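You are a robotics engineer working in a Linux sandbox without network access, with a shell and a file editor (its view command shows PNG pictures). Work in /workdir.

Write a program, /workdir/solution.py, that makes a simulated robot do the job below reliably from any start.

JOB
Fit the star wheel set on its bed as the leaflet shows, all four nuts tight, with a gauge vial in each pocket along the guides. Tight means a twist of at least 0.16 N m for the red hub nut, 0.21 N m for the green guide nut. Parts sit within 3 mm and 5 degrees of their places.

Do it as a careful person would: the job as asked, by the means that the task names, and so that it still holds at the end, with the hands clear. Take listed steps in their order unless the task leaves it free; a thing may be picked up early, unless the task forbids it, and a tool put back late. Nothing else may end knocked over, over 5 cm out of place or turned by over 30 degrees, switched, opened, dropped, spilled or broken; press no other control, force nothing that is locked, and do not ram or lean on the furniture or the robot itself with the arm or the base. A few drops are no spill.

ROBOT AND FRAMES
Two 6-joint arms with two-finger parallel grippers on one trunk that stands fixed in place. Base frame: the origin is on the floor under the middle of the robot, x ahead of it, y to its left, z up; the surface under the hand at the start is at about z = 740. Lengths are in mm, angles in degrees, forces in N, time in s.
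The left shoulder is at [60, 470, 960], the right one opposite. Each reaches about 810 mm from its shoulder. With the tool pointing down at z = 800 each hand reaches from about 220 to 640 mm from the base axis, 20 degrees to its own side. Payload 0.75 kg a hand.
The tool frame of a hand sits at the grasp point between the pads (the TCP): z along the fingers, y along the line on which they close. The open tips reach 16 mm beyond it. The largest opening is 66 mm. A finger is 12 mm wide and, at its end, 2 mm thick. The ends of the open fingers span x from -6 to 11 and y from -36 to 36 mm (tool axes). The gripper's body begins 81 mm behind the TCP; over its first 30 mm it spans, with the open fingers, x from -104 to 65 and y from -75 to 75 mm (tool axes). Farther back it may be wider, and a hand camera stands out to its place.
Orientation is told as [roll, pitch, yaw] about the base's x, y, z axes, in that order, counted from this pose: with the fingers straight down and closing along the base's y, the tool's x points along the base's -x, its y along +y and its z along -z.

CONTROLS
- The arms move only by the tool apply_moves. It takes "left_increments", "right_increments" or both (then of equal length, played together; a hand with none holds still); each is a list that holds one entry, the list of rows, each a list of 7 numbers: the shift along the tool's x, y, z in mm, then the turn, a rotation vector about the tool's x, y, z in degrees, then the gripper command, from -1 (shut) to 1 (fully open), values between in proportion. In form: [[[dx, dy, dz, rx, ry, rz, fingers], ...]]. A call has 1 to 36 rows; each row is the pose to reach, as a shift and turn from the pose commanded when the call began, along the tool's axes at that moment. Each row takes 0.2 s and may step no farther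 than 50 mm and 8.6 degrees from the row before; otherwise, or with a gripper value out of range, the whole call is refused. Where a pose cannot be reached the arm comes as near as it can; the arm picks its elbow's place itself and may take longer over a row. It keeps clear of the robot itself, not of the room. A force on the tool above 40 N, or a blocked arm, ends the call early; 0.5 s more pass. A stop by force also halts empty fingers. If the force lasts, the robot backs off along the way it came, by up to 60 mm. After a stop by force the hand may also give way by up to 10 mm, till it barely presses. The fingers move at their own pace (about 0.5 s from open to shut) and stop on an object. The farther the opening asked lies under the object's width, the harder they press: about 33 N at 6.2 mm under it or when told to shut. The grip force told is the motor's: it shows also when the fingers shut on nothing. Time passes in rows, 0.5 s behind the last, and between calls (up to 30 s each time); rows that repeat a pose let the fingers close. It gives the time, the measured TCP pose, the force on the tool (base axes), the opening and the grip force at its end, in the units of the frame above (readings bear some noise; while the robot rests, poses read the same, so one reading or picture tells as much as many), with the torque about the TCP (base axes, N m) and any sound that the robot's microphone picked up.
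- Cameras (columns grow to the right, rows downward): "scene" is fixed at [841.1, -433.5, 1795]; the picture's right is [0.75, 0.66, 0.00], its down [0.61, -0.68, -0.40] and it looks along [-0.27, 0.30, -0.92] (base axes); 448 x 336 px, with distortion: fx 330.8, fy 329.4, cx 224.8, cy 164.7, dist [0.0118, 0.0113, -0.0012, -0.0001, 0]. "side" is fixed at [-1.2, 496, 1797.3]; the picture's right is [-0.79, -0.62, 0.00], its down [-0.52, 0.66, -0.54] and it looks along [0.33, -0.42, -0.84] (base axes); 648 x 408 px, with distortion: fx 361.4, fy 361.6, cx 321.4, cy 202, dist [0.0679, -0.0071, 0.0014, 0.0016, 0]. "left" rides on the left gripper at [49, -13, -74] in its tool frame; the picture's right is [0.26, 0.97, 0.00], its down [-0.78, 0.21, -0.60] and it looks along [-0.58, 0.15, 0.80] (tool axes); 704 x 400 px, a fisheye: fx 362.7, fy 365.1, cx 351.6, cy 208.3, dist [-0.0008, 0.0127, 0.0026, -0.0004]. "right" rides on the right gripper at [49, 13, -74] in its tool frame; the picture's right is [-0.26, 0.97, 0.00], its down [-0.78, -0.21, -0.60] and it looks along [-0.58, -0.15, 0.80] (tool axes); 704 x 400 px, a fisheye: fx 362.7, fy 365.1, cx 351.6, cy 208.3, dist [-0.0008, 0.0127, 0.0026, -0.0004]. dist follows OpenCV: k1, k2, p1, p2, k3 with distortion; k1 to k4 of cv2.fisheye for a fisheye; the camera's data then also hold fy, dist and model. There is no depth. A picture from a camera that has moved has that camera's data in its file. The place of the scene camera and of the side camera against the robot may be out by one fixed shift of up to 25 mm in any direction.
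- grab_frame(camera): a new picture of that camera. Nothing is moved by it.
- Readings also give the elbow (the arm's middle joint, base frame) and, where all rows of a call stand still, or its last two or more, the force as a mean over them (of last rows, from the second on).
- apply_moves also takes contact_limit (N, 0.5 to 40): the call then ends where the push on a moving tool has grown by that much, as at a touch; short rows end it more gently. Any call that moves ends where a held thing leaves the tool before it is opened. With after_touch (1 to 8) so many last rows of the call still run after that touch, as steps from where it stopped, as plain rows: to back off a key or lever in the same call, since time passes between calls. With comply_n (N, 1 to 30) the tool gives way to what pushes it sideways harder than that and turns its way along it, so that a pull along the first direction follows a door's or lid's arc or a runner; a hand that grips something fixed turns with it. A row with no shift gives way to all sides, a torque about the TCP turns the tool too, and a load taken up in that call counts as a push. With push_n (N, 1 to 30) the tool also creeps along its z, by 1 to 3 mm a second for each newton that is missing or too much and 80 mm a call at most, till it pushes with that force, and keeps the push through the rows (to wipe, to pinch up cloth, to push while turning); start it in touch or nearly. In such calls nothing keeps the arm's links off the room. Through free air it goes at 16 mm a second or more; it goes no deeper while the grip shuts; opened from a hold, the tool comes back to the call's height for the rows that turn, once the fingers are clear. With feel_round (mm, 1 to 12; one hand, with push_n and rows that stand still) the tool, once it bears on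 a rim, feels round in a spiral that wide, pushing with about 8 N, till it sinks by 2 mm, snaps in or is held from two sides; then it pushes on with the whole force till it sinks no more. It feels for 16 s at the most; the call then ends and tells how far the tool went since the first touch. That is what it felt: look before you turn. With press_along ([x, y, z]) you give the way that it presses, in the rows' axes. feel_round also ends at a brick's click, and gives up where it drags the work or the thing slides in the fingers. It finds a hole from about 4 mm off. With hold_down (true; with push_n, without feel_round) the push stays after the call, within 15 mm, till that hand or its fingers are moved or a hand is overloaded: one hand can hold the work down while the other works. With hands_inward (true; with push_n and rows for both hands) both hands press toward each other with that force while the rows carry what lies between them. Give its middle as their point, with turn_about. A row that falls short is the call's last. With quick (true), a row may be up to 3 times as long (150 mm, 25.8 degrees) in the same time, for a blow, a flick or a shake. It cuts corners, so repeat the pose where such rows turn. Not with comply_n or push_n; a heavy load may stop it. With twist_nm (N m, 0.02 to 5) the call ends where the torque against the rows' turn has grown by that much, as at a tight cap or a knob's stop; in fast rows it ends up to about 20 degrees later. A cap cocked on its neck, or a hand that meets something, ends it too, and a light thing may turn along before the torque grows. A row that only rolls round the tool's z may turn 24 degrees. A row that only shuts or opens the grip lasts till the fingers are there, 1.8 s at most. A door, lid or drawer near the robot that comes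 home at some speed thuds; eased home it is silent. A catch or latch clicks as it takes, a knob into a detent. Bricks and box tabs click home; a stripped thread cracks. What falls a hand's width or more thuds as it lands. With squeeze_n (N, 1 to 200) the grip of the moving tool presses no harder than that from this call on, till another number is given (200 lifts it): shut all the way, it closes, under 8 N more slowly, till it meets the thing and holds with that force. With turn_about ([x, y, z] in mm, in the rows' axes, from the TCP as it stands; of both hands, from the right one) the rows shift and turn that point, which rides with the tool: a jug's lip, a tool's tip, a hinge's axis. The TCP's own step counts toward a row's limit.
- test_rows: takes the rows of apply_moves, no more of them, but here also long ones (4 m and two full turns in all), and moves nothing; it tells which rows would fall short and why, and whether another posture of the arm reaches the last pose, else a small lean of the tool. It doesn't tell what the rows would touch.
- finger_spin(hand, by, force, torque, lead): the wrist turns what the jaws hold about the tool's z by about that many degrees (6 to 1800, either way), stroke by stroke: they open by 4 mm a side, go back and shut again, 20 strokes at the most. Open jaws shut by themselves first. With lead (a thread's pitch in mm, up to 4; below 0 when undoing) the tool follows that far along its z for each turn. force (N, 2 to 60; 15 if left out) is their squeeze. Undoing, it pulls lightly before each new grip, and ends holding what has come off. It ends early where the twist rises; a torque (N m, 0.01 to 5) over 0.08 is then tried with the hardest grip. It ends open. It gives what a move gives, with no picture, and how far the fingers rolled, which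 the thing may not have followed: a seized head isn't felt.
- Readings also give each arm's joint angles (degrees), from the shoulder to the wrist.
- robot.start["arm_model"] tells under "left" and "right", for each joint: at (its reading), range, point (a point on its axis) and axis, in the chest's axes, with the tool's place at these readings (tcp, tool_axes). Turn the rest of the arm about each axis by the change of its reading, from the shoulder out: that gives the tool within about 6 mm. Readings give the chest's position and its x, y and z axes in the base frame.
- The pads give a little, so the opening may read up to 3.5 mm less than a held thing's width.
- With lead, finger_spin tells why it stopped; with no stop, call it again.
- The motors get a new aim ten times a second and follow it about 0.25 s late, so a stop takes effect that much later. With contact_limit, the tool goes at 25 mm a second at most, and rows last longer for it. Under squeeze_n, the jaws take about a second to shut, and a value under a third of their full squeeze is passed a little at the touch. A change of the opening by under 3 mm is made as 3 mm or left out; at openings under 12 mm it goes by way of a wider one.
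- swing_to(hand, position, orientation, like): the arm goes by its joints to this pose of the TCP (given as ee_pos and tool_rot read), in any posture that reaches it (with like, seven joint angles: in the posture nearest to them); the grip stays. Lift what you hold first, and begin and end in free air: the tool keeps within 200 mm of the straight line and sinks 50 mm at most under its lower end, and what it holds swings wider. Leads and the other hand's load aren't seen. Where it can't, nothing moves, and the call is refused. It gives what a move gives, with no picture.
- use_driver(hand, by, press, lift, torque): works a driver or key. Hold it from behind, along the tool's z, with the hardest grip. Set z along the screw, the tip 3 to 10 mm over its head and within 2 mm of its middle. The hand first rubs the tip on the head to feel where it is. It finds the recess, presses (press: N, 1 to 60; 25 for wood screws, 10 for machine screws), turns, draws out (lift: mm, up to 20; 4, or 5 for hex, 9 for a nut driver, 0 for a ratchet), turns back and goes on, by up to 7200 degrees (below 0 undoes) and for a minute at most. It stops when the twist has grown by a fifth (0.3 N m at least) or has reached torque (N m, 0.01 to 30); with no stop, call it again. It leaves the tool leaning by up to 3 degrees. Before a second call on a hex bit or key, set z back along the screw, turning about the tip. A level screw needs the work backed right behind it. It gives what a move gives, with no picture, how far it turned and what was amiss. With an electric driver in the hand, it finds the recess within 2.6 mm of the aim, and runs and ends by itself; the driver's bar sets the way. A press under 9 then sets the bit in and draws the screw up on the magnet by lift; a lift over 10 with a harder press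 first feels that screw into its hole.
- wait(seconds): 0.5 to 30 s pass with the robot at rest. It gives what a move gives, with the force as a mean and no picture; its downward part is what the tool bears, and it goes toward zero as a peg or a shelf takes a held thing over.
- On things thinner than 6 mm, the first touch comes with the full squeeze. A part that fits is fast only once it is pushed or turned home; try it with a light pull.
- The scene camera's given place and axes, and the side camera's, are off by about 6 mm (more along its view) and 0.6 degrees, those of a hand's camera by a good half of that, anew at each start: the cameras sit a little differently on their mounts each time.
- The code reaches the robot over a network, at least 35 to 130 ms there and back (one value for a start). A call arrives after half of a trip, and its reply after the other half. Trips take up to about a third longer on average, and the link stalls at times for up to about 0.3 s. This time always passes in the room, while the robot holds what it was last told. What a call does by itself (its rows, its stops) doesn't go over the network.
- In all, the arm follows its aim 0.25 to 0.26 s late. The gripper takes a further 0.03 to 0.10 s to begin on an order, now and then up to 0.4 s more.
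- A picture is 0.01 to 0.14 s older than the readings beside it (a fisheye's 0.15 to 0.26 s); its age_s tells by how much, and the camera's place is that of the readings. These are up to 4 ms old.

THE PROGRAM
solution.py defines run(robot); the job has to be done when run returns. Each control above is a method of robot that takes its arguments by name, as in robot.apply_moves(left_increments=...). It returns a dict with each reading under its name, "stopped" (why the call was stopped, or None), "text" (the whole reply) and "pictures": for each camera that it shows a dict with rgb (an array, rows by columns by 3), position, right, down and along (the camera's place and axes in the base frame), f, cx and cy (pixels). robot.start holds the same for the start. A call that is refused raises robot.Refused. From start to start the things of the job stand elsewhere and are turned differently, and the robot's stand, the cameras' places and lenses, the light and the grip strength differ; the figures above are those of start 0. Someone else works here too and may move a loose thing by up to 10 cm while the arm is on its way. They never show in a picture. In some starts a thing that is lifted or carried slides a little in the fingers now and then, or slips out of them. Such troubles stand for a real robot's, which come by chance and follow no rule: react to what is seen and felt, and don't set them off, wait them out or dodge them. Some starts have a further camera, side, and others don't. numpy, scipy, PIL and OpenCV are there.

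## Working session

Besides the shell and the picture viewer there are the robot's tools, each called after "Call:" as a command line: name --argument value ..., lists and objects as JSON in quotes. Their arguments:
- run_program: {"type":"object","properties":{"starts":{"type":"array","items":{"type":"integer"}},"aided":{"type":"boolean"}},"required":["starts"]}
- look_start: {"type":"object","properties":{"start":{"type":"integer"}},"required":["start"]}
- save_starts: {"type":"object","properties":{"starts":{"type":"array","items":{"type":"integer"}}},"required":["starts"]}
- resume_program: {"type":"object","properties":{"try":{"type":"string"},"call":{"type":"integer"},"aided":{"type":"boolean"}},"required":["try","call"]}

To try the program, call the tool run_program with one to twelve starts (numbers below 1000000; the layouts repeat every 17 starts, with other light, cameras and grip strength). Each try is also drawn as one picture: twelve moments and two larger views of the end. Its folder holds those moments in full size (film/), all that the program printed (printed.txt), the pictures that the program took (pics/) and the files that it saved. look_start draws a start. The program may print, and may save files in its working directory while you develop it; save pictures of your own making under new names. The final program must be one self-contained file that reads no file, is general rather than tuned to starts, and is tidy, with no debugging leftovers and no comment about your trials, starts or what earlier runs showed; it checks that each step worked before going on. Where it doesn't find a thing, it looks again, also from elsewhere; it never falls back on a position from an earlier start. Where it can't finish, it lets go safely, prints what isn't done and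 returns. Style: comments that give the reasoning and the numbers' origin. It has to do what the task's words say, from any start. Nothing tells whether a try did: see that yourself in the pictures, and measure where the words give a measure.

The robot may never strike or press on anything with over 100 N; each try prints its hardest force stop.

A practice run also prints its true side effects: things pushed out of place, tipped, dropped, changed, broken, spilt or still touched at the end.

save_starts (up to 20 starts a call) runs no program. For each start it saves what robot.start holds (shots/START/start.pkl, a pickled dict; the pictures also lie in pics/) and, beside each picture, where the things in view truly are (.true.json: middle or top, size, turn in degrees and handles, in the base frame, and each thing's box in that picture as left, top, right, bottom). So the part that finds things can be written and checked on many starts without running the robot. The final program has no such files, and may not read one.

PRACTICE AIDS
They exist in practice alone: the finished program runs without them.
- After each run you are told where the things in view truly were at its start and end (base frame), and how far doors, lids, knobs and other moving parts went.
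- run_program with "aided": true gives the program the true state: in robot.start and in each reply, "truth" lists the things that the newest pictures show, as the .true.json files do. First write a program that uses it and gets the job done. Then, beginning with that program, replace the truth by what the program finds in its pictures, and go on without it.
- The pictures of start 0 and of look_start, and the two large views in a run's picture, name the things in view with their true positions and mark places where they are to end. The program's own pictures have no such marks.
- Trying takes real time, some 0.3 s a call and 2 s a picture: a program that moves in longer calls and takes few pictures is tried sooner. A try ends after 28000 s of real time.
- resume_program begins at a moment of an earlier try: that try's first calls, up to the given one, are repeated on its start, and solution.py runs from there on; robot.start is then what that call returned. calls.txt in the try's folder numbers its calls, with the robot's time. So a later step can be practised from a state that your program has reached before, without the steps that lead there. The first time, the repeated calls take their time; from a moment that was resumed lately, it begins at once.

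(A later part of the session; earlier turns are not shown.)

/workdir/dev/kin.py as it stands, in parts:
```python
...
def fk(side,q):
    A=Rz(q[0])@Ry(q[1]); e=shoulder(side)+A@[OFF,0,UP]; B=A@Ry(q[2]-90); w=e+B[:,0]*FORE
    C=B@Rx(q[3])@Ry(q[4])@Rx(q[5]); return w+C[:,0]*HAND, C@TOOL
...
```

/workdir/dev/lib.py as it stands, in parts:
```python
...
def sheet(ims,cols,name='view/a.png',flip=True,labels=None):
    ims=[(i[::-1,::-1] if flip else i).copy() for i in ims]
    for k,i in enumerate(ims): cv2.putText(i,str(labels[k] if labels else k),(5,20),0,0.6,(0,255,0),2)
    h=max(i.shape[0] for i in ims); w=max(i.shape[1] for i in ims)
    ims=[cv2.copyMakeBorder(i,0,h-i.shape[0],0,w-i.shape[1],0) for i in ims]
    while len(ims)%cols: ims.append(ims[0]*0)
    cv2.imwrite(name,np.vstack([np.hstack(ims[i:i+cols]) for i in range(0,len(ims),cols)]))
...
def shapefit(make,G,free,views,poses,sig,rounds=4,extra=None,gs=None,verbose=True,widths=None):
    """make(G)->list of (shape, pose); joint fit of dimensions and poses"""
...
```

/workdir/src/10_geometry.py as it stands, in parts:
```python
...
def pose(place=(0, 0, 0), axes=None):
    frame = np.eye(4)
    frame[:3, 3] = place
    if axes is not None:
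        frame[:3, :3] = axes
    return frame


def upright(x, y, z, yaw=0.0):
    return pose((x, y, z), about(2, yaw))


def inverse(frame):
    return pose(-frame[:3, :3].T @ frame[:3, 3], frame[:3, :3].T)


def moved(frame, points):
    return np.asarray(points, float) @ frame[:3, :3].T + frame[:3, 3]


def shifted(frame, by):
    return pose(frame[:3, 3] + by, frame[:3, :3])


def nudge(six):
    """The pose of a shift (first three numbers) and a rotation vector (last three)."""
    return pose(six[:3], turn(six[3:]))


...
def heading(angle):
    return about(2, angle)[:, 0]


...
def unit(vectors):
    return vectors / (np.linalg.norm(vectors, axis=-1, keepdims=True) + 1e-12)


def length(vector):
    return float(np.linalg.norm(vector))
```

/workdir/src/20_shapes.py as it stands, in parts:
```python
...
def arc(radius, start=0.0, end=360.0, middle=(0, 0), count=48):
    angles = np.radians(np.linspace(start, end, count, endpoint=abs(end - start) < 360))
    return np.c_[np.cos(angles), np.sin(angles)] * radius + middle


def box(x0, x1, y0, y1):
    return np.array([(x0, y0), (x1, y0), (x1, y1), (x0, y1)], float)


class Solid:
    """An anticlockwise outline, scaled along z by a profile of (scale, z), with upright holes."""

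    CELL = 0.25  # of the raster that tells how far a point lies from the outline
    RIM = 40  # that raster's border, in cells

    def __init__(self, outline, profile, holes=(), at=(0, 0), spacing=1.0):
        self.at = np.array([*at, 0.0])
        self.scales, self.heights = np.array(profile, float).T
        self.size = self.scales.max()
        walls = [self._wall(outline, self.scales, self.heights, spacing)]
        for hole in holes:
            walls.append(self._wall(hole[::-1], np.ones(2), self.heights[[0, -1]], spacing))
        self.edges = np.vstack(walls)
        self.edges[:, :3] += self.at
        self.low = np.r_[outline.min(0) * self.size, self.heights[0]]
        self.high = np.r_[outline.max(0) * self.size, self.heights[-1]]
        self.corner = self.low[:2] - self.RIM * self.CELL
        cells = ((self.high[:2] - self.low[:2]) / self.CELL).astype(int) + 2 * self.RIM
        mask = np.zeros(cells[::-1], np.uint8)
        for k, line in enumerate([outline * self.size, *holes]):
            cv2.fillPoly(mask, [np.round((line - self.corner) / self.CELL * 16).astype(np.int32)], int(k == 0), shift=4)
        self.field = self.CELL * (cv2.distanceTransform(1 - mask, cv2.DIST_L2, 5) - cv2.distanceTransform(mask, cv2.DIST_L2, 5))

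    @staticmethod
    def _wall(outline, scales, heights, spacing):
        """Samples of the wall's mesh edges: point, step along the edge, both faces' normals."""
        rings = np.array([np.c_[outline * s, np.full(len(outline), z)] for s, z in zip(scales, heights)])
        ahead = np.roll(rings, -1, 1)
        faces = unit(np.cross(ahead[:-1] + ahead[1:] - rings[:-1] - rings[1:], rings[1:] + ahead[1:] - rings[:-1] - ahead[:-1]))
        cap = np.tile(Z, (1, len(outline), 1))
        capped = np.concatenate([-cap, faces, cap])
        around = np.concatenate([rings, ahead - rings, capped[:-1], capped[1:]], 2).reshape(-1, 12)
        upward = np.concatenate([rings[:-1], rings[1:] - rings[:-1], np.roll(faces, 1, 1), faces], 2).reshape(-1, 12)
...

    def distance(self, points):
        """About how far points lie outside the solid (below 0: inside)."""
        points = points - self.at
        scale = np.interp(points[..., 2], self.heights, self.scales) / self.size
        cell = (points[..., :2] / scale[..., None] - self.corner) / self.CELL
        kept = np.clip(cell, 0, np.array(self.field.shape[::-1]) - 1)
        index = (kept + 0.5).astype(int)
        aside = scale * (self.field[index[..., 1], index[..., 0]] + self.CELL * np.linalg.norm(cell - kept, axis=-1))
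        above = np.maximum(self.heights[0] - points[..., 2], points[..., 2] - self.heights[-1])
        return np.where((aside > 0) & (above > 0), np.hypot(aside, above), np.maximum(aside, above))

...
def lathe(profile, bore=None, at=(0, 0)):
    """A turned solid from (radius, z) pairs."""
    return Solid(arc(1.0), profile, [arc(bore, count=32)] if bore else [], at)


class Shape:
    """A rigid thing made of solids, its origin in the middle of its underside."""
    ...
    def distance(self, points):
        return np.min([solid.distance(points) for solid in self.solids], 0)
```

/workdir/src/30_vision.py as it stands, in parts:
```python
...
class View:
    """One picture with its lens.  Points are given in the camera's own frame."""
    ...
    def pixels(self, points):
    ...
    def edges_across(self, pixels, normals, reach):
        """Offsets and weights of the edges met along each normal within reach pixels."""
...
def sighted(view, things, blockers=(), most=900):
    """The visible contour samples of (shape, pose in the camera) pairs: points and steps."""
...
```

View /workdir/view/a.png

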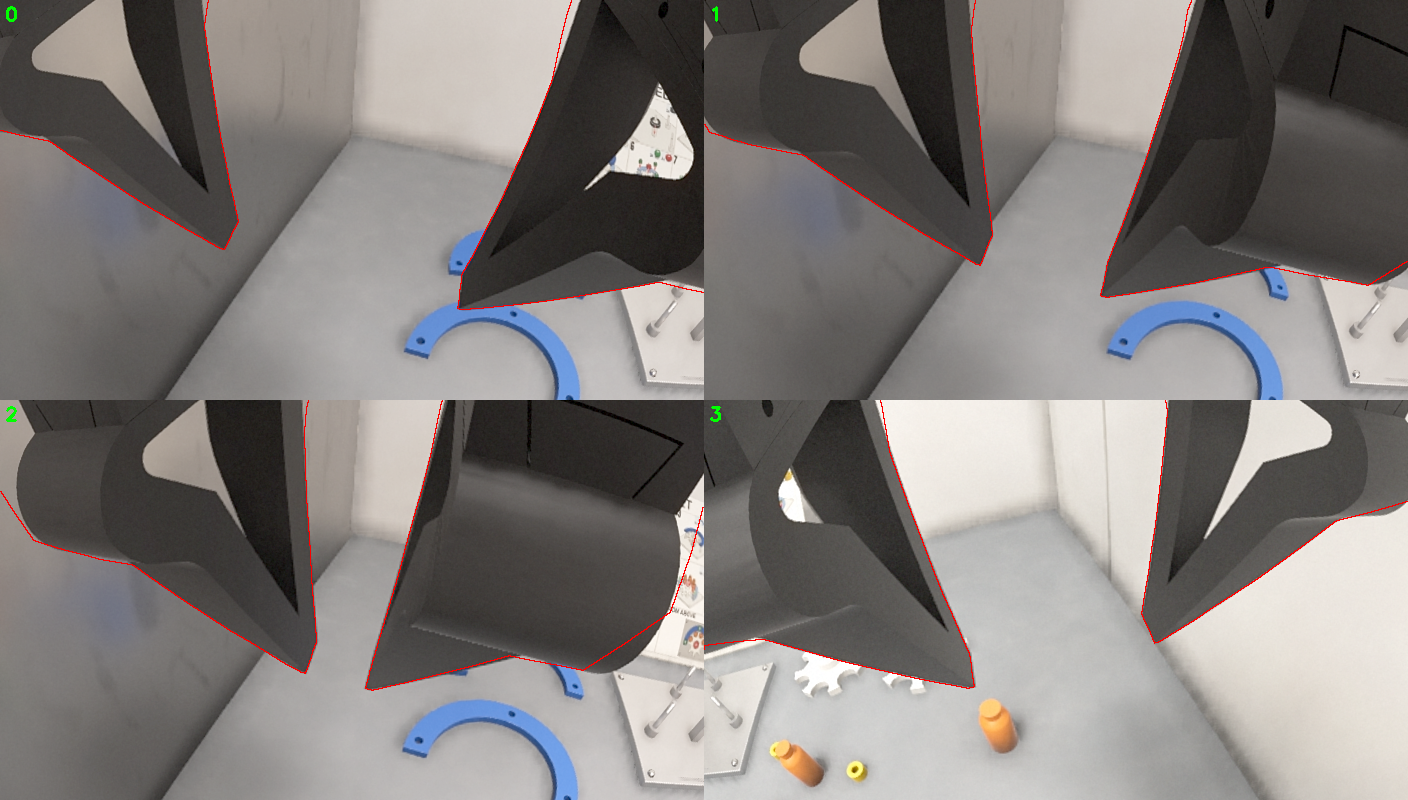

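```bash
cd /workdir; python - <<'E'
s=open('src/20_shapes.py').read()
a=s.index('    @staticmethod\n    def _wall'); b=s.index('    def distance(self, points):\n        """About')
s=s[:a]+s[b:]
s=s.replace('''        walls = [self._wall(outline, self.scales, self.heights, spacing)]
        for hole in holes:
            walls.append(self._wall(hole[::-1], np.ones(2), self.heights[[0, -1]], spacing))
''','''        walls = [wall([level(outline * scale, z) for scale, z in profile], spacing)]
        walls += [wall([level(hole[::-1], z) for z in self.heights[[0, -1]]], spacing) for hole in holes]
''')
s=s.replace('''class Solid:''','''def level(outline, z):
    return np.c_[outline, np.full(len(outline), z)]


def wall(rings, spacing):
    """Samples of the edges of a wall through rising rings: point, step, both faces' normals."""
    rings = np.array(rings)
    ahead = np.roll(rings, -1, 1)
    faces = unit(np.cross(ahead[:-1] + ahead[1:] - rings[:-1] - rings[1:], rings[1:] + ahead[1:] - rings[:-1] - ahead[:-1]))
    cap = np.tile(Z, (1, rings.shape[1], 1))
    capped = np.concatenate([-cap, faces, cap])
    around = np.concatenate([rings, ahead - rings, capped[:-1], capped[1:]], 2).reshape(-1, 12)
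    upward = np.concatenate([rings[:-1], rings[1:] - rings[:-1], np.roll(faces, 1, 1), faces], 2).reshape(-1, 12)
    edges = np.vstack([around, upward])
    counts = np.ceil(np.linalg.norm(edges[:, 3:6], axis=1) / spacing).astype(int)
    samples = np.repeat(edges, counts, 0)
    samples[:, 3:6] /= np.repeat(counts, counts)[:, None]
    samples[:, :3] += samples[:, 3:6] * (np.concatenate([np.arange(n) for n in counts]) + 0.5)[:, None]
    return samples


class Solid:''')
open('src/20_shapes.py','w').write(s)
E
cat > src/40_parts.py <<'E'


# ---------------------------------------------------------------------------------------------
# The set and the hand.  All sizes are measured on them in pictures of the hand cameras.
# ---------------------------------------------------------------------------------------------

TABLE = 740.0
PLATE = 10.0  # the bed's thickness
# The bed's frame lies on the plate under the shaft, x toward the middle post.
POSTS = [88 * heading(angle) for angle in (0, 90, -90)]
POST_TOP, SHAFT_TOP = 60.0, 73.0
BED = Shape(Solid(box(-80, 115, -120, 120), [(1, -PLATE), (1, 0)]),
            Solid(box(-1, 1, -1, 1), [(7, 0), (7, 48), (4.2, 55.5)]),
            lathe([(3, 55.5), (3, SHAFT_TOP)]),
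            *(lathe(profile, at=post[:2]) for post in POSTS for profile in ([(10, 0), (10, 12)], [(4, 12), (4, POST_TOP)])))


def wheel_shape():
    """A disc of radius 64 with eight pockets of radius 16 on radius 58, a boss and a square hole."""
    lip = math.degrees(math.acos((64 ** 2 + 58 ** 2 - 16 ** 2) / (2 * 64 * 58)))
    mouth = math.degrees(math.acos((16 ** 2 + 58 ** 2 - 64 ** 2) / (2 * 16 * 58)))
    outline = []
    for angle in np.arange(22.5, 360, 45):
        outline += [arc(64, angle - 45 + lip, angle - lip, count=4)[:-1],
                    arc(16, angle + 180 + mouth, angle + 180 - mouth, 58 * heading(angle)[:2], 15)[:-1]]
    square = [box(-7.4, 7.4, -7.4, 7.4)]
    return Shape(Solid(np.vstack(outline), [(1, 0), (1, 10)], square), Solid(arc(22), [(1, 10), (1, 22)], square))


def nut_shape(radius, lobes):
    """A knob with six lobes, the first along x, on a round foot."""
    outline = arc(1, count=72) * (1 + lobes * np.cos(np.arange(72) * np.pi / 6))[:, None]
    return Shape(lathe([(11, 0), (11, 9)]), Solid(outline, [(radius, 9), (radius, 22.6), (radius - 1.6, 26)]),
                 lathe([(7, 26), (7, 26.2)]))


WHEEL = wheel_shape()
GUIDE = Shape(Solid(np.vstack([arc(100, -99, 99, count=60), arc(74, 99, -99, count=60)]), [(1, 0), (1, 10)],
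                    [arc(4.5, middle=post[:2], count=24) for post in POSTS]))
COLLAR = Shape(lathe([(21, 0), (21, 12)], bore=10.7))
SPACER = Shape(lathe([(10, 0), (10, 12)], bore=4.5))
RED_NUT, GREEN_NUT = nut_shape(20.2, 0.06), nut_shape(13.7, 0.07)
VIAL = Shape(lathe([(14, 0), (15, 1.5), (15, 42), (13.6, 48.7), (8.4, 52.7), (8.4, 58.5)]), lathe([(9.8, 58.5), (9.8, 62)]))

# Cuts through a finger from its root to its tip: z, then x from and to, then y from and to,
# counted outward from half the opening.
FINGER = np.array([(-81, -29, 14, 9, 24), (-67, -29, 26.5, 7.8, 22.7), (-60, -27, 30, 7.1, 22.6), (-53, -25, 29.5, 6.5, 22.4),
                   (-46, -22.6, 25, 5.8, 22.4), (-38, -19.9, 19.8, 5.1, 22.4), (15.3, -1.7, 8.3, 0.25, 2)])


def finger_rings(opening, side):
    return np.array([level(box(x0, x1, *sorted(side * (opening / 2 + np.array([y0, y1])))), z) for z, x0, x1, y0, y1 in FINGER])


class FingerTips:
    """The outlines of the fingers' wedges, in the form that fit takes."""

    def __init__(self, opening):
        edges = np.vstack([wall(finger_rings(opening, side)[-2:], 0.5) for side in (-1, 1)])
        self.edges, self.sharp = edges[edges[:, 2] > -30], False

    contours = Shape.contours

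    @staticmethod
    def hides(eye, points):
        return np.zeros(len(points), bool)


def finger_mask(view, tool, opening):
    """The pixels that the fingers cover, the tool's pose being given in the camera."""
    mask = np.zeros(view.blind.shape, np.uint8)
    for side in (-1, 1):
        rings = finger_rings(opening, side)
        rings = np.concatenate([rings[:-2], np.linspace(rings[-2], rings[-1], 8)])
        for pair in zip(rings, rings[1:]):
            rim = np.linspace(pair, np.roll(pair, 1, 1), 5).reshape(-1, 3)
            cv2.fillConvexPoly(mask, cv2.convexHull(np.round(view.pixels(moved(tool, rim))).astype(np.int32)), 1)
    return cv2.dilate(mask, cv2.getStructuringElement(cv2.MORPH_ELLIPSE, (7, 7))) > 0
E
cat > dev/t3.py <<'E'
exec(open('dev/lib.py').read()); exec(open('dev/kin.py').read())
out={}; ims=[]
for s in (1,2,3):
    L=pickle.load(open(f'runs/009_start{s}/log.pkl','rb'))
    for side in ('left','right'):
        ms=[]
        for e in [e for e in L if e['side']==side and e['w']>60][::4]:
            v=View(e['pic']); g=inverse(v.told)@pose(e['p'],e['R']); t=time.time()
            f=max((fit(v,[(FingerTips(e['w']),np.eye(4))],shifted(g,(0,0,d)),[4,4,4,.3,.3,.3],pivot=np.eye(4),search=36,tries=3) for d in (-6,0,6)),key=lambda f:f.score)
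            ms.append(np.r_[gap(g,f.pose),f.share,time.time()-t]); 
            if f.share>.6: best=f.pose
        print(s,side); print(np.array(ms))
        out[s,side]=best
pickle.dump(out,open('dev/mounts.pkl','wb'))
E
python dev/t3.py
```

```text
1 left
[[-3.17  3.34  3.28 -0.13  0.14 -0.12  0.98  0.27]
 [-2.86  4.06  3.56 -0.16  0.13 -0.12  0.97  0.25]
 [-2.95  3.72  3.35 -0.16  0.11 -0.12  0.97  0.26]
 [-3.1   3.76  2.75 -0.15  0.11 -0.09  0.98  0.26]
 [-3.14  3.79  2.95 -0.09  0.07 -0.11  0.99  0.26]
 [-2.73  3.36  2.48 -0.12  0.11 -0.17  0.98  0.26]]
1 right
[[-4.71  2.72 -1.9   0.15 -0.26  0.11  0.96  0.25]
 [-5.    2.88 -1.89  0.17 -0.3   0.18  0.98  0.25]
 [-4.68  2.7  -1.88  0.1  -0.26  0.21  0.97  0.26]
 [-4.55  2.59 -1.7   0.13 -0.22  0.12  0.97  0.25]
 [-5.2   2.52 -2.23  0.24 -0.2   0.12  0.97  0.25]
 [-4.61  2.78 -1.81  0.09 -0.23  0.16  0.98  0.25]]
2 left
[[ 2.86  2.64 -2.26 -0.36  0.15 -0.27  0.98  0.24]
 [ 2.79  2.53 -2.21 -0.35  0.14 -0.23  0.97  0.25]
 [ 2.67  2.38 -2.42 -0.39  0.2  -0.26  0.98  0.25]
 [ 3.04  2.39 -2.52 -0.38  0.22 -0.24  0.98  0.25]
 [ 2.49  1.93 -3.06 -0.39  0.18 -0.3   0.97  0.25]
 [ 2.7   2.63 -2.4  -0.41  0.11 -0.25  0.94  0.24]]
2 right
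[[ 1.38  0.6   1.04  0.    0.11 -0.01  0.97  0.25]
 [ 1.2   0.55  1.27 -0.02  0.13 -0.01  0.99  0.25]
 [ 1.23  0.69  1.12 -0.05  0.14 -0.03  0.98  0.25]
 [ 1.61  0.37  1.09  0.01  0.11 -0.02  0.98  0.25]
 [ 1.61  0.31  1.22  0.01  0.15 -0.04  0.98  0.25]
 [ 1.11  0.48  1.24 -0.03  0.11 -0.05  0.99  0.25]]
3 left
[[ 0.81 -0.98 -9.02  0.07  0.3  -0.16  0.97  0.25]
 [ 1.11 -0.92 -8.91  0.06  0.29 -0.19  0.98  0.25]
 [ 1.2  -0.6  -8.79  0.04  0.24 -0.16  0.97  0.26]
 [ 0.54 -0.95 -8.94  0.05  0.23 -0.17  0.98  0.25]
 [ 1.01 -0.8  -8.98  0.08  0.3  -0.18  0.98  0.25]
 [ 1.07 -0.39 -8.63 -0.06  0.26 -0.11  0.98  0.24]]
3 right
[[-0.01 -3.83 -1.47  0.04  0.04  0.57  0.95  0.25]
 [-0.23 -3.53 -1.43  0.12  0.06  0.6   0.97  0.25]
 [-0.36 -3.85 -1.57  0.05  0.04  0.58  0.98  0.25]
 [-0.1  -3.79 -1.63  0.06 -0.01  0.53  0.94  0.25]
 [-0.38 -3.89 -1.31  0.08  0.04  0.65  0.96  0.25]
 [-0.68 -3.66 -1.44  0.17  0.1   0.59  0.98  0.25]]
```

```bash
cd /workdir; cat > dev/t4.py <<'E'
exec(open('dev/lib.py').read()); exec(open('dev/kin.py').read())
from scipy.optimize import least_squares
MT=pickle.load(open('dev/mounts.pkl','rb')); I=np.eye(4)
def FK(side,q): p,R=fk(side,q); return pose(p,R)
out={}
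for s in (1,2,3):
    L=pickle.load(open(f'runs/009_start{s}/log.pkl','rb'))
    for side in ('left','right'):
        E=[e for e in L if e['side']==side and e['tag']=='bed']; M=MT[s,side]; obs=[]; V=[]
        def model(x,q): return M@inverse(FK(side,q+x[:6]))@upright(600+x[6],30+x[7],750+x[9],x[8])
        x=np.zeros(10)
        for e in E:
            v=View(e['pic']); v.blind=finger_mask(v,M,e['w']); V.append(v)
        res={}
        for rnd in range(2):
          for i,(e,v) in enumerate(zip(E,V)):
            g=model(x,e['q']); t=time.time()
            if len(res)<3: f=max((fit(v,[(BED,I)],nudge([0,0,0,0,0,r])@g,[20,20,12,3,3,4],search=80,tries=6) for r in (-6,0,6)),key=lambda f:f.score)
            else: f=fit(v,[(BED,I)],g,[8,8,8,2,2,2],search=30,tries=4)
            if rnd: print(s,side,i,round(f.share,2),f.seen,gap(I,inverse(g)@f.pose),f.spread)
            if f.share>.66: res[i]=f
            if res and f.share>.66:
                r=least_squares(lambda x:np.r_[x/[3,3,3,3,3,3,20,20,3,3],np.concatenate([gap(I,inverse(model(x,E[i]['q']))@f.pose)/[2,2,2,.5,.5,.5] for i,f in res.items()])],x,loss='soft_l1'); x=r.x
        print('X',s,side,x)
        out[s,side]=[(E[i]['q'],E[i]['cq'],f.pose,np.array(f.spread),i) for i,f in res.items()]
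pickle.dump(out,open('dev/bedfits.pkl','wb'))
E
time python dev/t4.py > /tmp/o.txt; grep X /tmp/o.txt; head -42 /tmp/o.txt
```

```text
X 1 left [-1.14  0.39 -0.28  2.39 -1.77 -4.09 17.28 -2.79 -0.61  0.13]
X 1 right [ 0.26 -0.01  0.35  0.61 -0.11 -1.35  8.57  4.34  0.39 -0.27]
X 2 left [-1.03  0.44 -0.37  2.55  1.83  3.8   6.86 -0.86  0.03 -0.5 ]
X 2 right [ 0.39 -0.65  0.47  1.15  1.5   3.36  3.31  2.88 -0.35  1.8 ]
X 3 left [  1.71  -0.06  -0.29  -2.82  -1.12  -0.23 -25.29   3.85   0.44   2.99]
X 3 right [ -1.23  -0.17  -0.25   1.31   1.74   1.6  -32.97  -6.42  -1.02   3.53]
1 left 0 0.71 1007 [0.02 0.12 0.35 0.03 0.08 0.11] [0.26 0.16 0.32 0.11 0.13 0.08]
1 left 1 0.71 1077 [-0.11  0.29 -0.43  0.07  0.1   0.05] [0.2  0.12 0.24 0.1  0.12 0.07]
1 left 2 0.67 972 [ 0.38 -0.12 -0.93 -0.07 -0.38 -0.12] [0.21 0.24 0.34 0.12 0.13 0.07]
1 left 3 0.71 1064 [-0.05  0.2   0.17  0.14 -0.05  0.  ] [0.11 0.14 0.18 0.08 0.09 0.06]
1 left 4 0.73 1233 [-0.13  0.14  0.1   0.21 -0.01 -0.04] [0.08 0.12 0.16 0.08 0.09 0.05]
1 left 5 0.75 1173 [-0.06 -0.14  0.08  0.06 -0.13 -0.06] [0.08 0.12 0.17 0.08 0.09 0.05]
1 left 6 0.76 1092 [-0.45  1.84  0.95  0.28 -0.12 -0.01] [0.09 0.13 0.27 0.12 0.12 0.06]
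1 left 7 0.76 995 [ 0.43 -0.07  0.05 -0.07 -0.13 -0.03] [0.13 0.09 0.2  0.1  0.11 0.07]
1 left 8 0.74 1002 [ 0.2  -0.1   0.28  0.   -0.14 -0.02] [0.14 0.09 0.22 0.1  0.12 0.07]
1 left 9 0.62 1000 [-1.98  1.87  2.13  0.41 -0.08  0.45] [0.15 0.12 0.29 0.11 0.13 0.07]
1 left 10 0.73 903 [ 0.33  0.36 -0.32 -0.11 -0.02 -0.08] [0.27 0.13 0.33 0.13 0.13 0.1 ]
1 left 11 0.74 882 [ 0.11 -0.13  0.1  -0.01 -0.09  0.14] [0.17 0.09 0.25 0.1  0.11 0.09]
1 left 12 0.75 1017 [-0.04 -0.21  0.07 -0.01  0.25  0.11] [0.2  0.08 0.19 0.09 0.11 0.09]
1 left 13 0.75 1143 [ 0.06 -0.01  0.21  0.07  0.03 -0.01] [0.13 0.07 0.18 0.09 0.1  0.06]
1 left 14 0.75 1184 [ 0.1  -0.51  0.05 -0.05  0.07 -0.08] [0.1  0.06 0.14 0.07 0.09 0.06]
1 left 15 0.74 1079 [-0.2   0.08  0.3  -0.01  0.06 -0.07] [0.13 0.08 0.19 0.09 0.1  0.07]
1 left 16 0.73 1021 [-0.3  -0.13  0.13 -0.    0.23  0.01] [0.16 0.08 0.18 0.1  0.09 0.08]
1 left 17 0.72 884 [-0.25 -0.25 -0.16  0.03  0.48  0.11] [0.35 0.11 0.24 0.12 0.1  0.15]
1 left 18 0.74 841 [-0.7  -0.59  0.11 -0.2   0.53  0.12] [0.46 0.16 0.37 0.13 0.13 0.13]
1 left 19 0.7 891 [ 0.51 -0.35 -1.51  0.08 -0.04 -0.06] [0.27 0.37 0.31 0.1  0.13 0.08]
X 1 left [-1.14  0.39 -0.28  2.39 -1.77 -4.09 17.28 -2.79 -0.61  0.13]
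1 right 0 0.6 1028 [ 1.53  1.21 -1.1   0.32 -0.15  0.24] [0.31 0.24 0.27 0.1  0.12 0.08]
1 right 1 0.63 1041 [ 1.16  1.31 -1.71  0.25 -0.37  0.18] [0.24 0.26 0.3  0.11 0.12 0.07]
1 right 2 0.46 1048 [-3.45 -2.76  3.24 -0.62  0.14 -0.46] [0.2  0.18 0.29 0.11 0.14 0.08]
1 right 3 0.55 1064 [-3.01 -1.67  2.19 -0.13 -0.34 -0.13] [0.19 0.14 0.32 0.12 0.14 0.07]
1 right 4 0.6 1120 [-0.26 -0.75  0.16 -0.1  -0.13  0.06] [0.15 0.12 0.27 0.11 0.14 0.06]
1 right 5 0.68 1080 [-0.03 -0.14 -0.5   0.14 -0.34  0.18] [0.09 0.08 0.16 0.07 0.09 0.06]
1 right 6 0.74 1077 [-0.03 -0.07 -0.42  0.03 -0.01  0.  ] [0.12 0.07 0.15 0.08 0.1  0.07]
1 right 7 0.73 849 [-0.35 -0.27  0.24 -0.18  0.09 -0.1 ] [0.23 0.12 0.28 0.12 0.12 0.1 ]
1 right 8 0.66 865 [ 0.33  0.11 -0.01 -0.08  0.03 -0.02] [0.28 0.11 0.24 0.11 0.1  0.12]
1 right 9 0.69 880 [ 0.18 -0.04 -0.49  0.03  0.11  0.08] [0.38 0.13 0.31 0.12 0.11 0.13]
1 right 10 0.73 821 [ 0.33  0.27 -0.   -0.06  0.24 -0.02] [0.43 0.16 0.26 0.11 0.11 0.14]
1 right 11 0.71 818 [ 0.62  0.27 -0.3   0.02  0.1   0.15] [0.47 0.16 0.33 0.13 0.12 0.15]
1 right 12 0.68 841 [-0.77 -0.48  0.72 -0.22  0.33 -0.14] [0.38 0.16 0.28 0.12 0.13 0.12]
1 right 13 0.69 978 [-0.07  0.31  0.18  0.1   0.1   0.  ] [0.26 0.11 0.24 0.1  0.12 0.09]
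1 right 14 0.7 988 [ 0.07 -0.14 -0.21 -0.04 -0.06 -0.02] [0.22 0.11 0.27 0.11 0.13 0.08]
1 right 15 0.62 898 [-0.38 -0.21  0.27  0.01  0.13 -0.02] [0.31 0.21 0.37 0.14 0.14 0.1 ]
1 right 16 0.69 1126 [-0.03  0.25 -0.26  0.07 -0.41 -0.  ] [0.09 0.17 0.23 0.1  0.11 0.05]
1 right 17 0.65 984 [-0.36  0.4  -0.37  0.01 -0.35  0.01] [0.11 0.25 0.23 0.09 0.11 0.06]
1 right 18 0.61 1001 [-0.22 -0.23 -0.17 -0.02 -0.33  0.08] [0.1  0.16 0.2  0.09 0.1  0.06]
1 right 19 0.7 956 [ 0.15 -0.06  1.18  0.07 -0.04 -0.09] [0.21 0.09 0.24 0.11 0.1  0.09]
X 1 right [ 0.26 -0.01  0.35  0.61 -0.11 -1.35  8.57  4.34  0.39 -0.27]
real	1m23.846s
user	1m50.121s
sys	0m2.430s
```

```bash
cd /workdir; cat > dev/t5.py <<'E'
exec(open('dev/lib.py').read()); exec(open('dev/kin.py').read())
MT=pickle.load(open('dev/mounts.pkl','rb')); B=pickle.load(open('dev/bedfits.pkl','rb')); I=np.eye(4)
V=[];P=[]
for s in (1,2,3):
    L=pickle.load(open(f'runs/009_start{s}/log.pkl','rb'))
    for side in ('left','right'):
        E=[e for e in L if e['side']==side and e['tag']=='bed']
        for q,cq,T,sp,i in sorted(B[s,side],key=lambda b:length(b[2][:3,3]))[:5]:
            v=View(E[i]['pic']); v.blind=finger_mask(v,MT[s,side],E[i]['w']); V.append(v); P.append(T)
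def bed(g):
    return [(Shape(Solid(box(-g['x0'],g['x1'],-g['y'],g['y']), [(1, -g['t']), (1, 0)]),
            Solid(box(-1, 1, -1, 1), [(g['a'], 0), (g['a'], g['h1']), (g['a2'], g['h2'])]),
            lathe([(g['rh'], g['h2']), (g['rh'], g['H'])]),
            *(lathe(profile, at=post[:2]) for post in POSTS for profile in ([(g['rs'], 0), (g['rs'], g['hs'])], [(g['r'], g['hs']), (g['r'], g['h'])]))),I)]
G=dict(x0=80,x1=115,y=120,t=10,a=7,h1=48,a2=4.2,h2=55.5,rh=3,H=73,rs=10,hs=12,r=4,h=60)
G,P=shapefit(bed,G,list(G),V,P,[20,20,20,3,3,3],rounds=4,widths=[1.5,1,.8,.8])
ims=[]
for k in (0,11,20):
    v,T=V[k],P[k]; p,st=sighted(v,[(bed(G)[0][0],T)],most=900); px=v.pixels(p); nr=unit(v.pixels(p+.1*st)-px)[:,::-1]*(-1,1); off,w=v.edges_across(px,nr,3); su=(w*np.exp(-.5*off**2)).max(1)
    im=cv2.resize(v.rgb[...,::-1],None,fx=2,fy=2,interpolation=cv2.INTER_CUBIC).copy()
    for (u,vv),s in zip(px,su): cv2.circle(im,(int(((u+.5)*2-.5)*16),int(((vv+.5)*2-.5)*16)),12,(0,int(255*s),int(255*(1-s))),-1,cv2.LINE_AA,4)
    ims.append(im)
sheet(ims[:2],1)
E
time python dev/t5.py
```

```text
x0=80.19(0.04) x1=114.38(0.13) y=120.06(0.04) t=10.30(0.06) a=7.04(0.02) h1=48.16(0.26) a2=4.32(0.07) h2=55.49(0.09) rh=3.28(0.05) H=72.51(0.11) rs=9.93(0.03) hs=12.62(0.07) r=3.95(0.02) h=59.66(0.10) share [0.77 0.77 0.76 0.79 0.74 0.69 0.76 0.72 0.7  0.72 0.77 0.74 0.73 0.71 0.73 0.73 0.75 0.73 0.75 0.78 0.78 0.76 0.72 0.71 0.79 0.84 0.68 0.8  0.78 0.68]
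real	0m6.725s
user	0m11.798s
sys	0m0.487s
```

View /workdir/view/a.png

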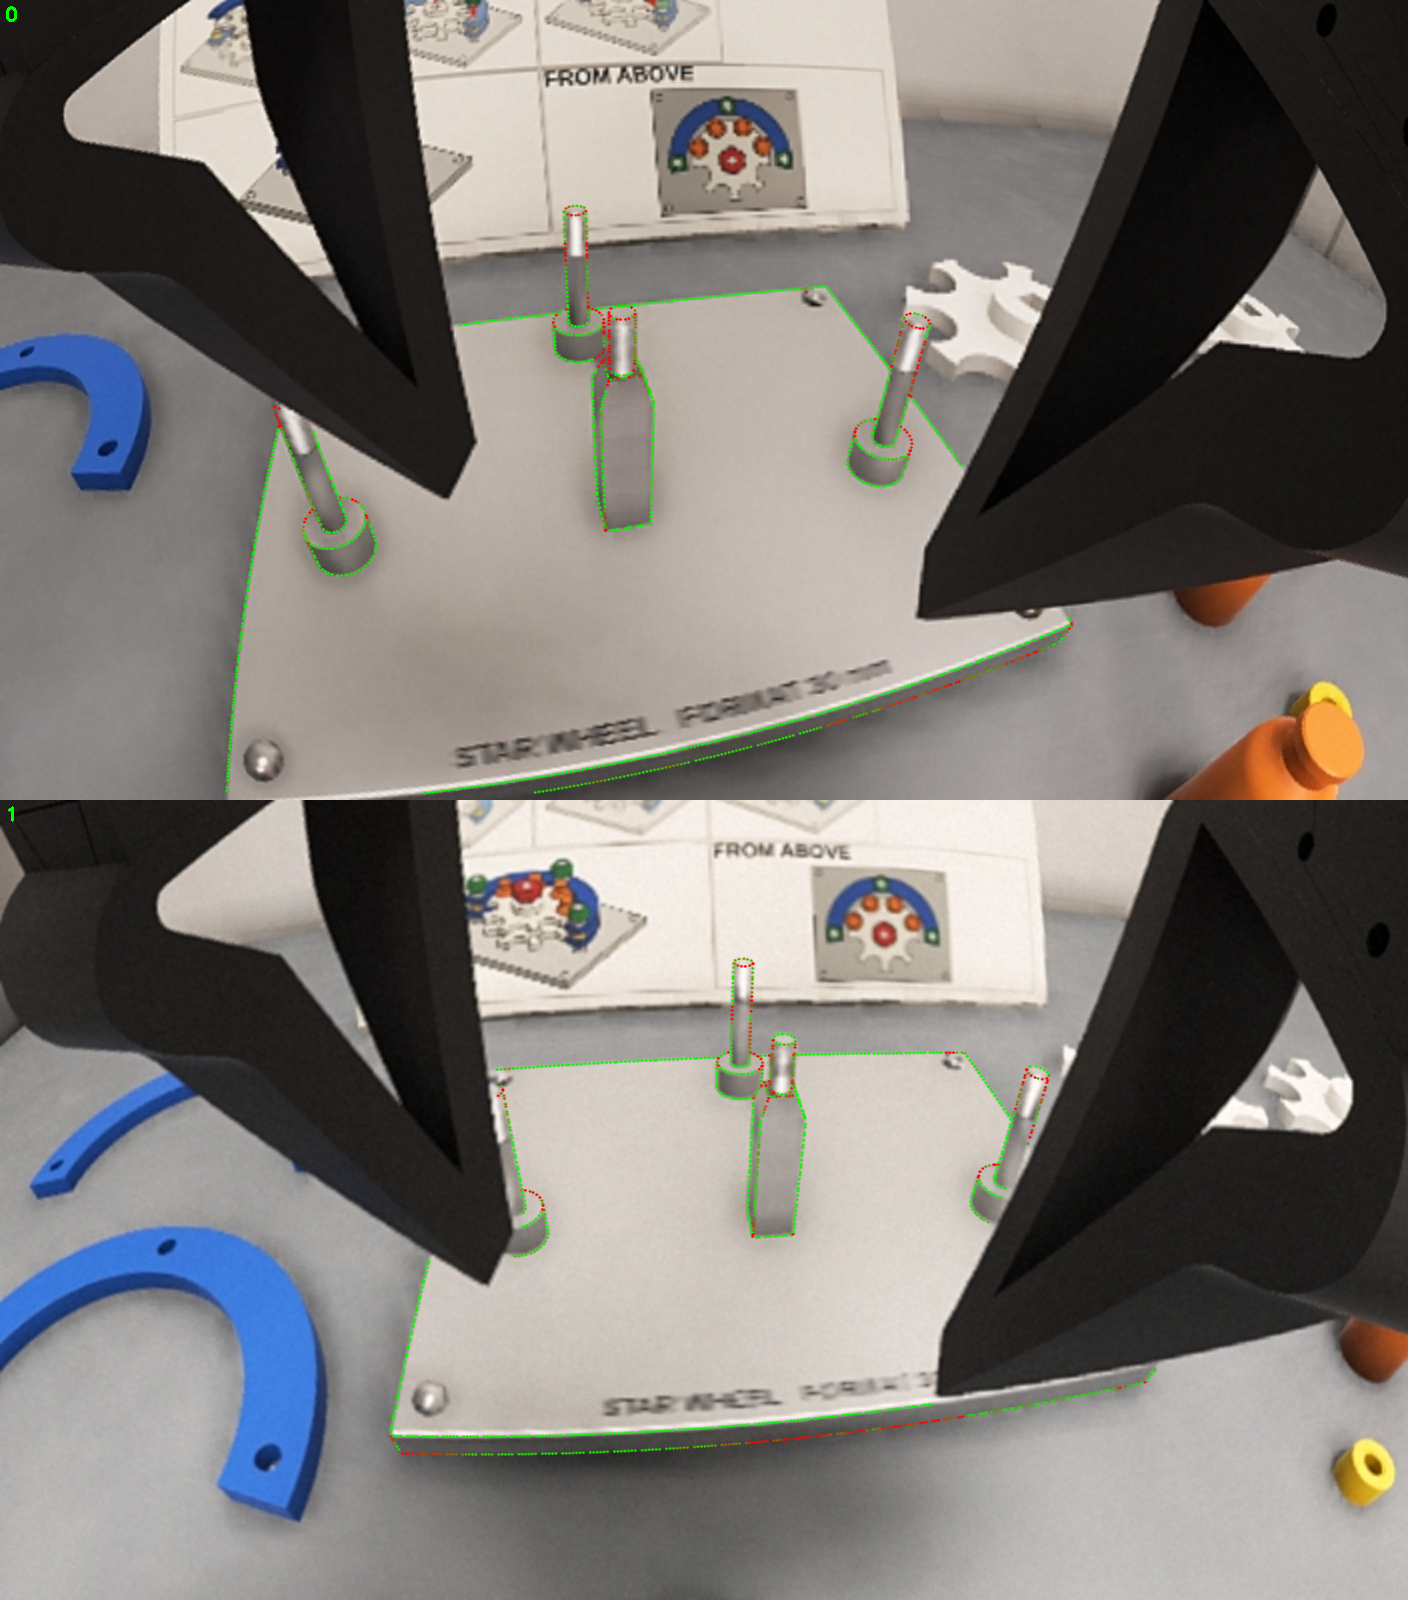

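```bash
cd /workdir; cat dev/e2.py; cut -c1-130 runs/007_start0/printed.txt | sed -n '1,22p;23,62p' | awk '{print}' | cut -c1-125
```

```text
def run(robot):
    L,R=Arm(robot,'left'),Arm(robot,'right')
    R.swing([350,-300,1000],rot([0,0,0])); R.say()
    L.swing([400,150,1000],rot([0,0,0])); L.say()
    p=[560,70,880]; L.go(p,L.lean(p,28),hold=2); L.say('go')
    q0=L.cq.copy()
    for j in range(6):
        for d in (-2,-1.5,-1,-.5,0,.25,.5,.75,1,.75,.5,.25,0,-.5,-1,-1.5,-2,-2.5,0):
            e=np.zeros(6); e[j]=d; L.goq(q0+e); L.say(f'{j} {d}')
            if d in(-2,1): L.pic(f'j{j} {d}')
    L.wait(5); L.say('wait'); L.wait(20); L.say('wait')
    p=[400,100,950]; L.go(p,rot([0,-40,-10]),hold=2); L.say('go')
    R.go([330,-70,960],rot([0,-50,90]),hold=2); R.say(); R.pic('side')
    L.grip(-1); R.pic('side')
    R.go([300,-130,960],rot([0,-50,70]),hold=2); R.say(); R.pic('side')
    save()
           t=1.4 q [ 30.59  -1.33 105.14   0.09  78.06  30.72] c-q [-0.21 -1.84  0.18 -0.09 -0.2  -0.34] perr [ 0.3  2.  -9.9
           t=2.4 q [-43.48  22.29  71.27  -0.09  86.96 -43.43] c-q [ 0.21 -0.35 -0.11  0.09 -0.07  0.16] perr [-1.7 -1.2 -3.4
go         t=5.4 q [-39.01  45.78  59.48   0.32  48.41  -0.59] c-q [ 0.35 -0.41 -0.95 -0.32 -0.3   0.59] perr [ -6.4   1.2 -1
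0 -2       t=6.2 q [-40.52  45.92  59.12  -0.03  48.39  -0.13] c-q [-0.14 -0.56 -0.59  0.03 -0.29  0.13] perr [ -2.3   3.9 -1
0 -1.5     t=7.1 q [-40.27  45.97  59.02  -0.1   48.37   0.19] c-q [ 0.11 -0.61 -0.49  0.1  -0.27 -0.19] perr [ -4.    1.4 -1
0 -1       t=7.9 q [-39.84  46.    58.88   0.08  48.47  -0.1 ] c-q [ 0.18 -0.64 -0.35 -0.08 -0.36  0.1 ] perr [ -3.9   0.9 -1
0 -0.5     t=8.7 q [-39.24  46.03  58.78  -0.24  48.25   0.17] c-q [ 0.08 -0.67 -0.25  0.24 -0.14 -0.17] perr [-2.9  0.4 -9.4
0 0        t=9.5 q [-38.87  46.06  58.79   0.01  48.19   0.01] c-q [ 0.21 -0.69 -0.26 -0.01 -0.09 -0.01] perr [-3.4 -0.3 -9.6
0 0.25     t=10.3 q [-38.44  46.05  58.82  -0.11  48.21   0.17] c-q [ 0.03 -0.69 -0.29  0.11 -0.1  -0.17] perr [-2.5  1.1 -9.
0 0.5      t=11.1 q [-38.19  46.1   58.77  -0.31  48.19   0.3 ] c-q [ 0.03 -0.73 -0.24  0.31 -0.08 -0.3 ] perr [-2.6  0.5 -9.
0 0.75     t=11.9 q [-38.09  46.11  58.79   0.08  48.19   0.08] c-q [ 0.18 -0.74 -0.26 -0.08 -0.09 -0.08] perr [ -3.1   0.1 -
0 1        t=12.7 q [-37.82  46.15  58.71   0.07  48.28   0.07] c-q [ 0.17 -0.79 -0.18 -0.07 -0.17 -0.07] perr [ -3.    0.2 -
0 0.75     t=13.6 q [-37.82  46.13  58.76   0.07  48.24   0.07] c-q [-0.09 -0.77 -0.24 -0.07 -0.14 -0.07] perr [ -1.3   2.5 -
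0 0.5      t=14.4 q [-37.93  46.13  58.77  -0.1   48.25   0.21] c-q [-0.23 -0.76 -0.25  0.1  -0.15 -0.21] perr [ -0.7   3.4 -
0 0.25     t=15.2 q [-38.21  46.15  58.75  -0.2   48.28   0.2 ] c-q [-0.2  -0.78 -0.22  0.2  -0.18 -0.2 ] perr [ -1.    3.  -
0 0        t=16.1 q [-38.47  46.17  58.79  -0.08  48.29  -0.1 ] c-q [-0.19 -0.81 -0.26  0.08 -0.18  0.1 ] perr [ -1.1   3.3 -
0 -0.5     t=16.8 q [-39.07  46.17  58.78   0.28  48.28  -0.31] c-q [-0.09 -0.81 -0.25 -0.28 -0.18  0.31] perr [ -1.1   3.1 -
0 -1       t=17.6 q [-39.47  46.13  58.83  -0.01  48.39  -0.12] c-q [-0.19 -0.77 -0.3   0.01 -0.29  0.12] perr [ -1.2   3.8 -
0 -1.5     t=18.5 q [-40.03  46.14  58.87   0.09  48.17  -0.19] c-q [-0.13 -0.77 -0.34 -0.09 -0.06  0.19] perr [ -1.1   3.1 -
0 -2       t=19.4 q [-40.56  46.14  59.12   0.12  48.09  -0.11] c-q [-0.1  -0.78 -0.59 -0.12  0.02  0.11] perr [ -1.9   3.5 -
0 -2.5     t=20.2 q [-41.14  46.14  58.82   0.26  48.29  -0.14] c-q [-0.02 -0.78 -0.29 -0.26 -0.18  0.14] perr [ -1.7   2.6 -
0 0        t=21.1 q [-38.77  46.24  58.71   0.1   48.38  -0.01] c-q [ 0.11 -0.87 -0.18 -0.1  -0.28  0.01] perr [ -2.9   1.1 -
1 -2       t=21.9 q [-38.7   46.22  58.68  -0.01  48.46  -0.03] c-q [ 0.04 -2.86 -0.16  0.01 -0.35  0.03] perr [ -4.6   3.  -
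1 -1.5     t=23.0 q [-38.68  46.18  58.72  -0.    48.22  -0.03] c-q [ 0.03 -2.32 -0.19  0.   -0.11  0.03] perr [ -3.6   2.5 -
1 -1       t=23.8 q [-38.7   46.18  58.72   0.09  48.29  -0.02] c-q [ 0.04 -1.81 -0.19 -0.09 -0.19  0.02] perr [ -3.2   2.3 -
1 -0.5     t=24.8 q [-38.69  46.13  58.36  -0.13  48.6   -0.03] c-q [ 0.03 -1.27  0.17  0.13 -0.49  0.03] perr [ -2.4   1.1 -
1 0        t=25.6 q [-38.68  46.16  58.41  -0.09  48.43  -0.  ] c-q [ 0.02 -0.79  0.12  0.09 -0.32  0.  ] perr [-1.6  0.7 -8.
1 0.25     t=26.4 q [-38.69  46.22  58.81  -0.1   48.19  -0.  ] c-q [ 0.03 -0.6  -0.28  0.1  -0.09  0.  ] perr [-2.2  1.1 -8.
1 0.5      t=27.5 q [-38.71  46.36  58.96   0.26  48.28  -0.03] c-q [ 0.05 -0.49 -0.43 -0.26 -0.18  0.03] perr [-2.4  2.1 -8.
1 0.75     t=28.3 q [-38.71  46.39  58.93   0.09  48.22  -0.03] c-q [ 0.05 -0.28 -0.4  -0.09 -0.11  0.03] perr [-2.2  1.4 -5.
1 1        t=29.1 q [-38.69  46.95  58.97   0.09  48.16  -0.02] c-q [ 0.03 -0.59 -0.44 -0.09 -0.05  0.02] perr [-2.4  1.9 -9.
1 0.75     t=30.0 q [-38.68  46.99  58.78   0.1   48.5   -0.02] c-q [ 0.02 -0.88 -0.25 -0.1  -0.39  0.02] perr [ -2.9   2.4 -
1 0.5      t=30.8 q [-38.69  46.97  58.57  -0.1   48.68  -0.01] c-q [ 0.03 -1.11 -0.04  0.1  -0.57  0.01] perr [ -3.3   1.8 -
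1 0.25     t=31.6 q [-38.68  46.98  58.7   -0.21  48.41   0.09] c-q [ 0.02 -1.37 -0.17  0.21 -0.3  -0.09] perr [ -3.5   1.8 -
1 0        t=32.4 q [-38.66  46.98  58.71  -0.31  48.39   0.08] c-q [ 0.   -1.61 -0.18  0.31 -0.28 -0.08] perr [ -3.8   2.  -
1 -0.5     t=33.2 q [-38.66  46.98  58.69  -0.3   48.38   0.09] c-q [-0.   -2.11 -0.16  0.3  -0.28 -0.09] perr [ -4.2   2.4 -
1 -1       t=34.0 q [-38.65  46.92  58.72  -0.3   48.49   0.09] c-q [-0.01 -2.56 -0.19  0.3  -0.39 -0.09] perr [ -4.9   3.1 -
1 -1.5     t=34.8 q [-38.65  46.91  58.7    0.07  48.39   0.06] c-q [-0.01 -3.05 -0.17 -0.07 -0.29 -0.06] perr [ -4.5   3.9 -
1 -2       t=35.7 q [-38.63  46.56  58.67  -0.02  48.46   0.09] c-q [-0.03 -3.2  -0.14  0.02 -0.35 -0.09] perr [ -4.5   3.9 -
1 -2.5     t=36.5 q [-38.66  46.21  58.61  -0.13  48.5    0.07] c-q [-0.   -3.35 -0.08  0.13 -0.39 -0.07] perr [ -4.6   3.3 -
1 0        t=37.6 q [-38.65  46.21  58.62   0.1   48.28  -0.01] c-q [-0.01 -0.84 -0.09 -0.1  -0.17  0.01] perr [ -1.5   1.7 -
2 -2       t=38.5 q [-38.66  46.14  56.66   0.07  48.56  -0.04] c-q [-0.   -0.78 -0.13 -0.07 -0.46  0.04] perr [ -2.1   2.  -
2 -1.5     t=39.4 q [-38.66  46.16  56.86   0.    48.34  -0.02] c-q [ 0.   -0.79  0.17 -0.   -0.24  0.02] perr [-0.9  0.7 -8.
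2 -1       t=40.2 q [-38.66  46.22  57.28   0.    48.16  -0.02] c-q [-0.   -0.85  0.25 -0.   -0.05  0.02] perr [-0.1  0.2 -8.
2 -0.5     t=41.0 q [-38.64  46.23  57.94   0.01  48.3   -0.01] c-q [-0.02 -0.87  0.09 -0.01 -0.19  0.01] perr [-1.   1.1 -9.
2 0        t=41.8 q [-38.63  46.28  58.25   0.01  48.27  -0.01] c-q [-0.03 -0.91  0.28 -0.01 -0.16  0.01] perr [-0.2  0.7 -8.
2 0.25     t=42.6 q [-38.68  46.28  58.49   0.06  48.28  -0.04] c-q [ 0.02 -0.91  0.29 -0.06 -0.17  0.04] perr [-0.6  0.3 -8.
2 0.5      t=43.4 q [-38.64  46.31  59.07   0.01  48.28  -0.02] c-q [-0.02 -0.95 -0.04 -0.01 -0.18  0.02] perr [ -1.5   1.5 -
2 0.75     t=44.2 q [-38.65  46.31  59.18  -0.09  48.26   0.01] c-q [-0.01 -0.95  0.1   0.09 -0.16 -0.01] perr [ -1.2   0.8 -
2 1        t=45.0 q [-38.65  46.35  59.78  -0.1   48.07   0.01] c-q [-0.01 -0.98 -0.26  0.1   0.03 -0.01] perr [ -2.2   1.5 -
2 0.75     t=45.9 q [-38.65  46.34  59.81  -0.11  48.08  -0.02] c-q [-0.01 -0.98 -0.53  0.11  0.03  0.02] perr [ -3.1   2.2 -
2 0.5      t=46.7 q [-38.64  46.31  59.17  -0.11  48.56  -0.02] c-q [-0.02 -0.94 -0.14  0.11 -0.46  0.02] perr [ -2.8   2.1 -
2 0.25     t=47.5 q [-38.63  46.33  59.09   0.09  48.58  -0.  ] c-q [-0.03 -0.96 -0.31 -0.09 -0.48  0.  ] perr [ -3.1   3.1 -
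2 0        t=48.3 q [-38.65  46.32  58.83  -0.14  48.5   -0.02] c-q [-0.01 -0.96 -0.3   0.14 -0.39  0.02] perr [ -3.3   2.3 -
2 -0.5     t=49.1 q [-38.65  46.32  58.53  -0.11  48.5   -0.02] c-q [-0.01 -0.96 -0.5   0.11 -0.39  0.02] perr [ -3.9   2.8 -
2 -1       t=49.9 q [-38.64  46.33  57.89   0.01  48.45  -0.11] c-q [-0.02 -0.97 -0.36 -0.01 -0.35  0.11] perr [ -2.9   2.7 -
2 -1.5     t=50.7 q [-38.66  46.36  57.47   0.1   48.56  -0.11] c-q [-0.   -0.99 -0.44 -0.1  -0.45  0.11] perr [ -3.4   3.1 -
2 -2       t=51.5 q [-38.63  46.28  57.01   0.21  48.51  -0.09] c-q [-0.03 -0.92 -0.48 -0.21 -0.4   0.09] perr [ -2.9   3.5 -
2 -2.5     t=52.4 q [-38.65  46.26  56.19  -0.02  48.69  -0.11] c-q [-0.01 -0.9  -0.17  0.02 -0.59  0.11] perr [ -2.8   2.2 -
2 0        t=53.2 q [-38.67  46.38  57.62   0.11  48.72  -0.11] c-q [ 0.01 -1.01  0.91 -0.11 -0.61  0.11] perr [ 0.6 -0.2 -6.
3 -2       t=54.1 q [-38.64  46.41  58.26  -1.58  48.55  -0.18] c-q [-0.01 -1.04  0.27 -0.42 -0.45  0.18] perr [ -0.6   2.1 -
3 -1.5     t=55.0 q [-38.66  46.41  58.5   -1.7   48.49  -0.1 ] c-q [-0.   -1.04  0.03  0.2  -0.39  0.1 ] perr [ -2.4   1.2 -
```

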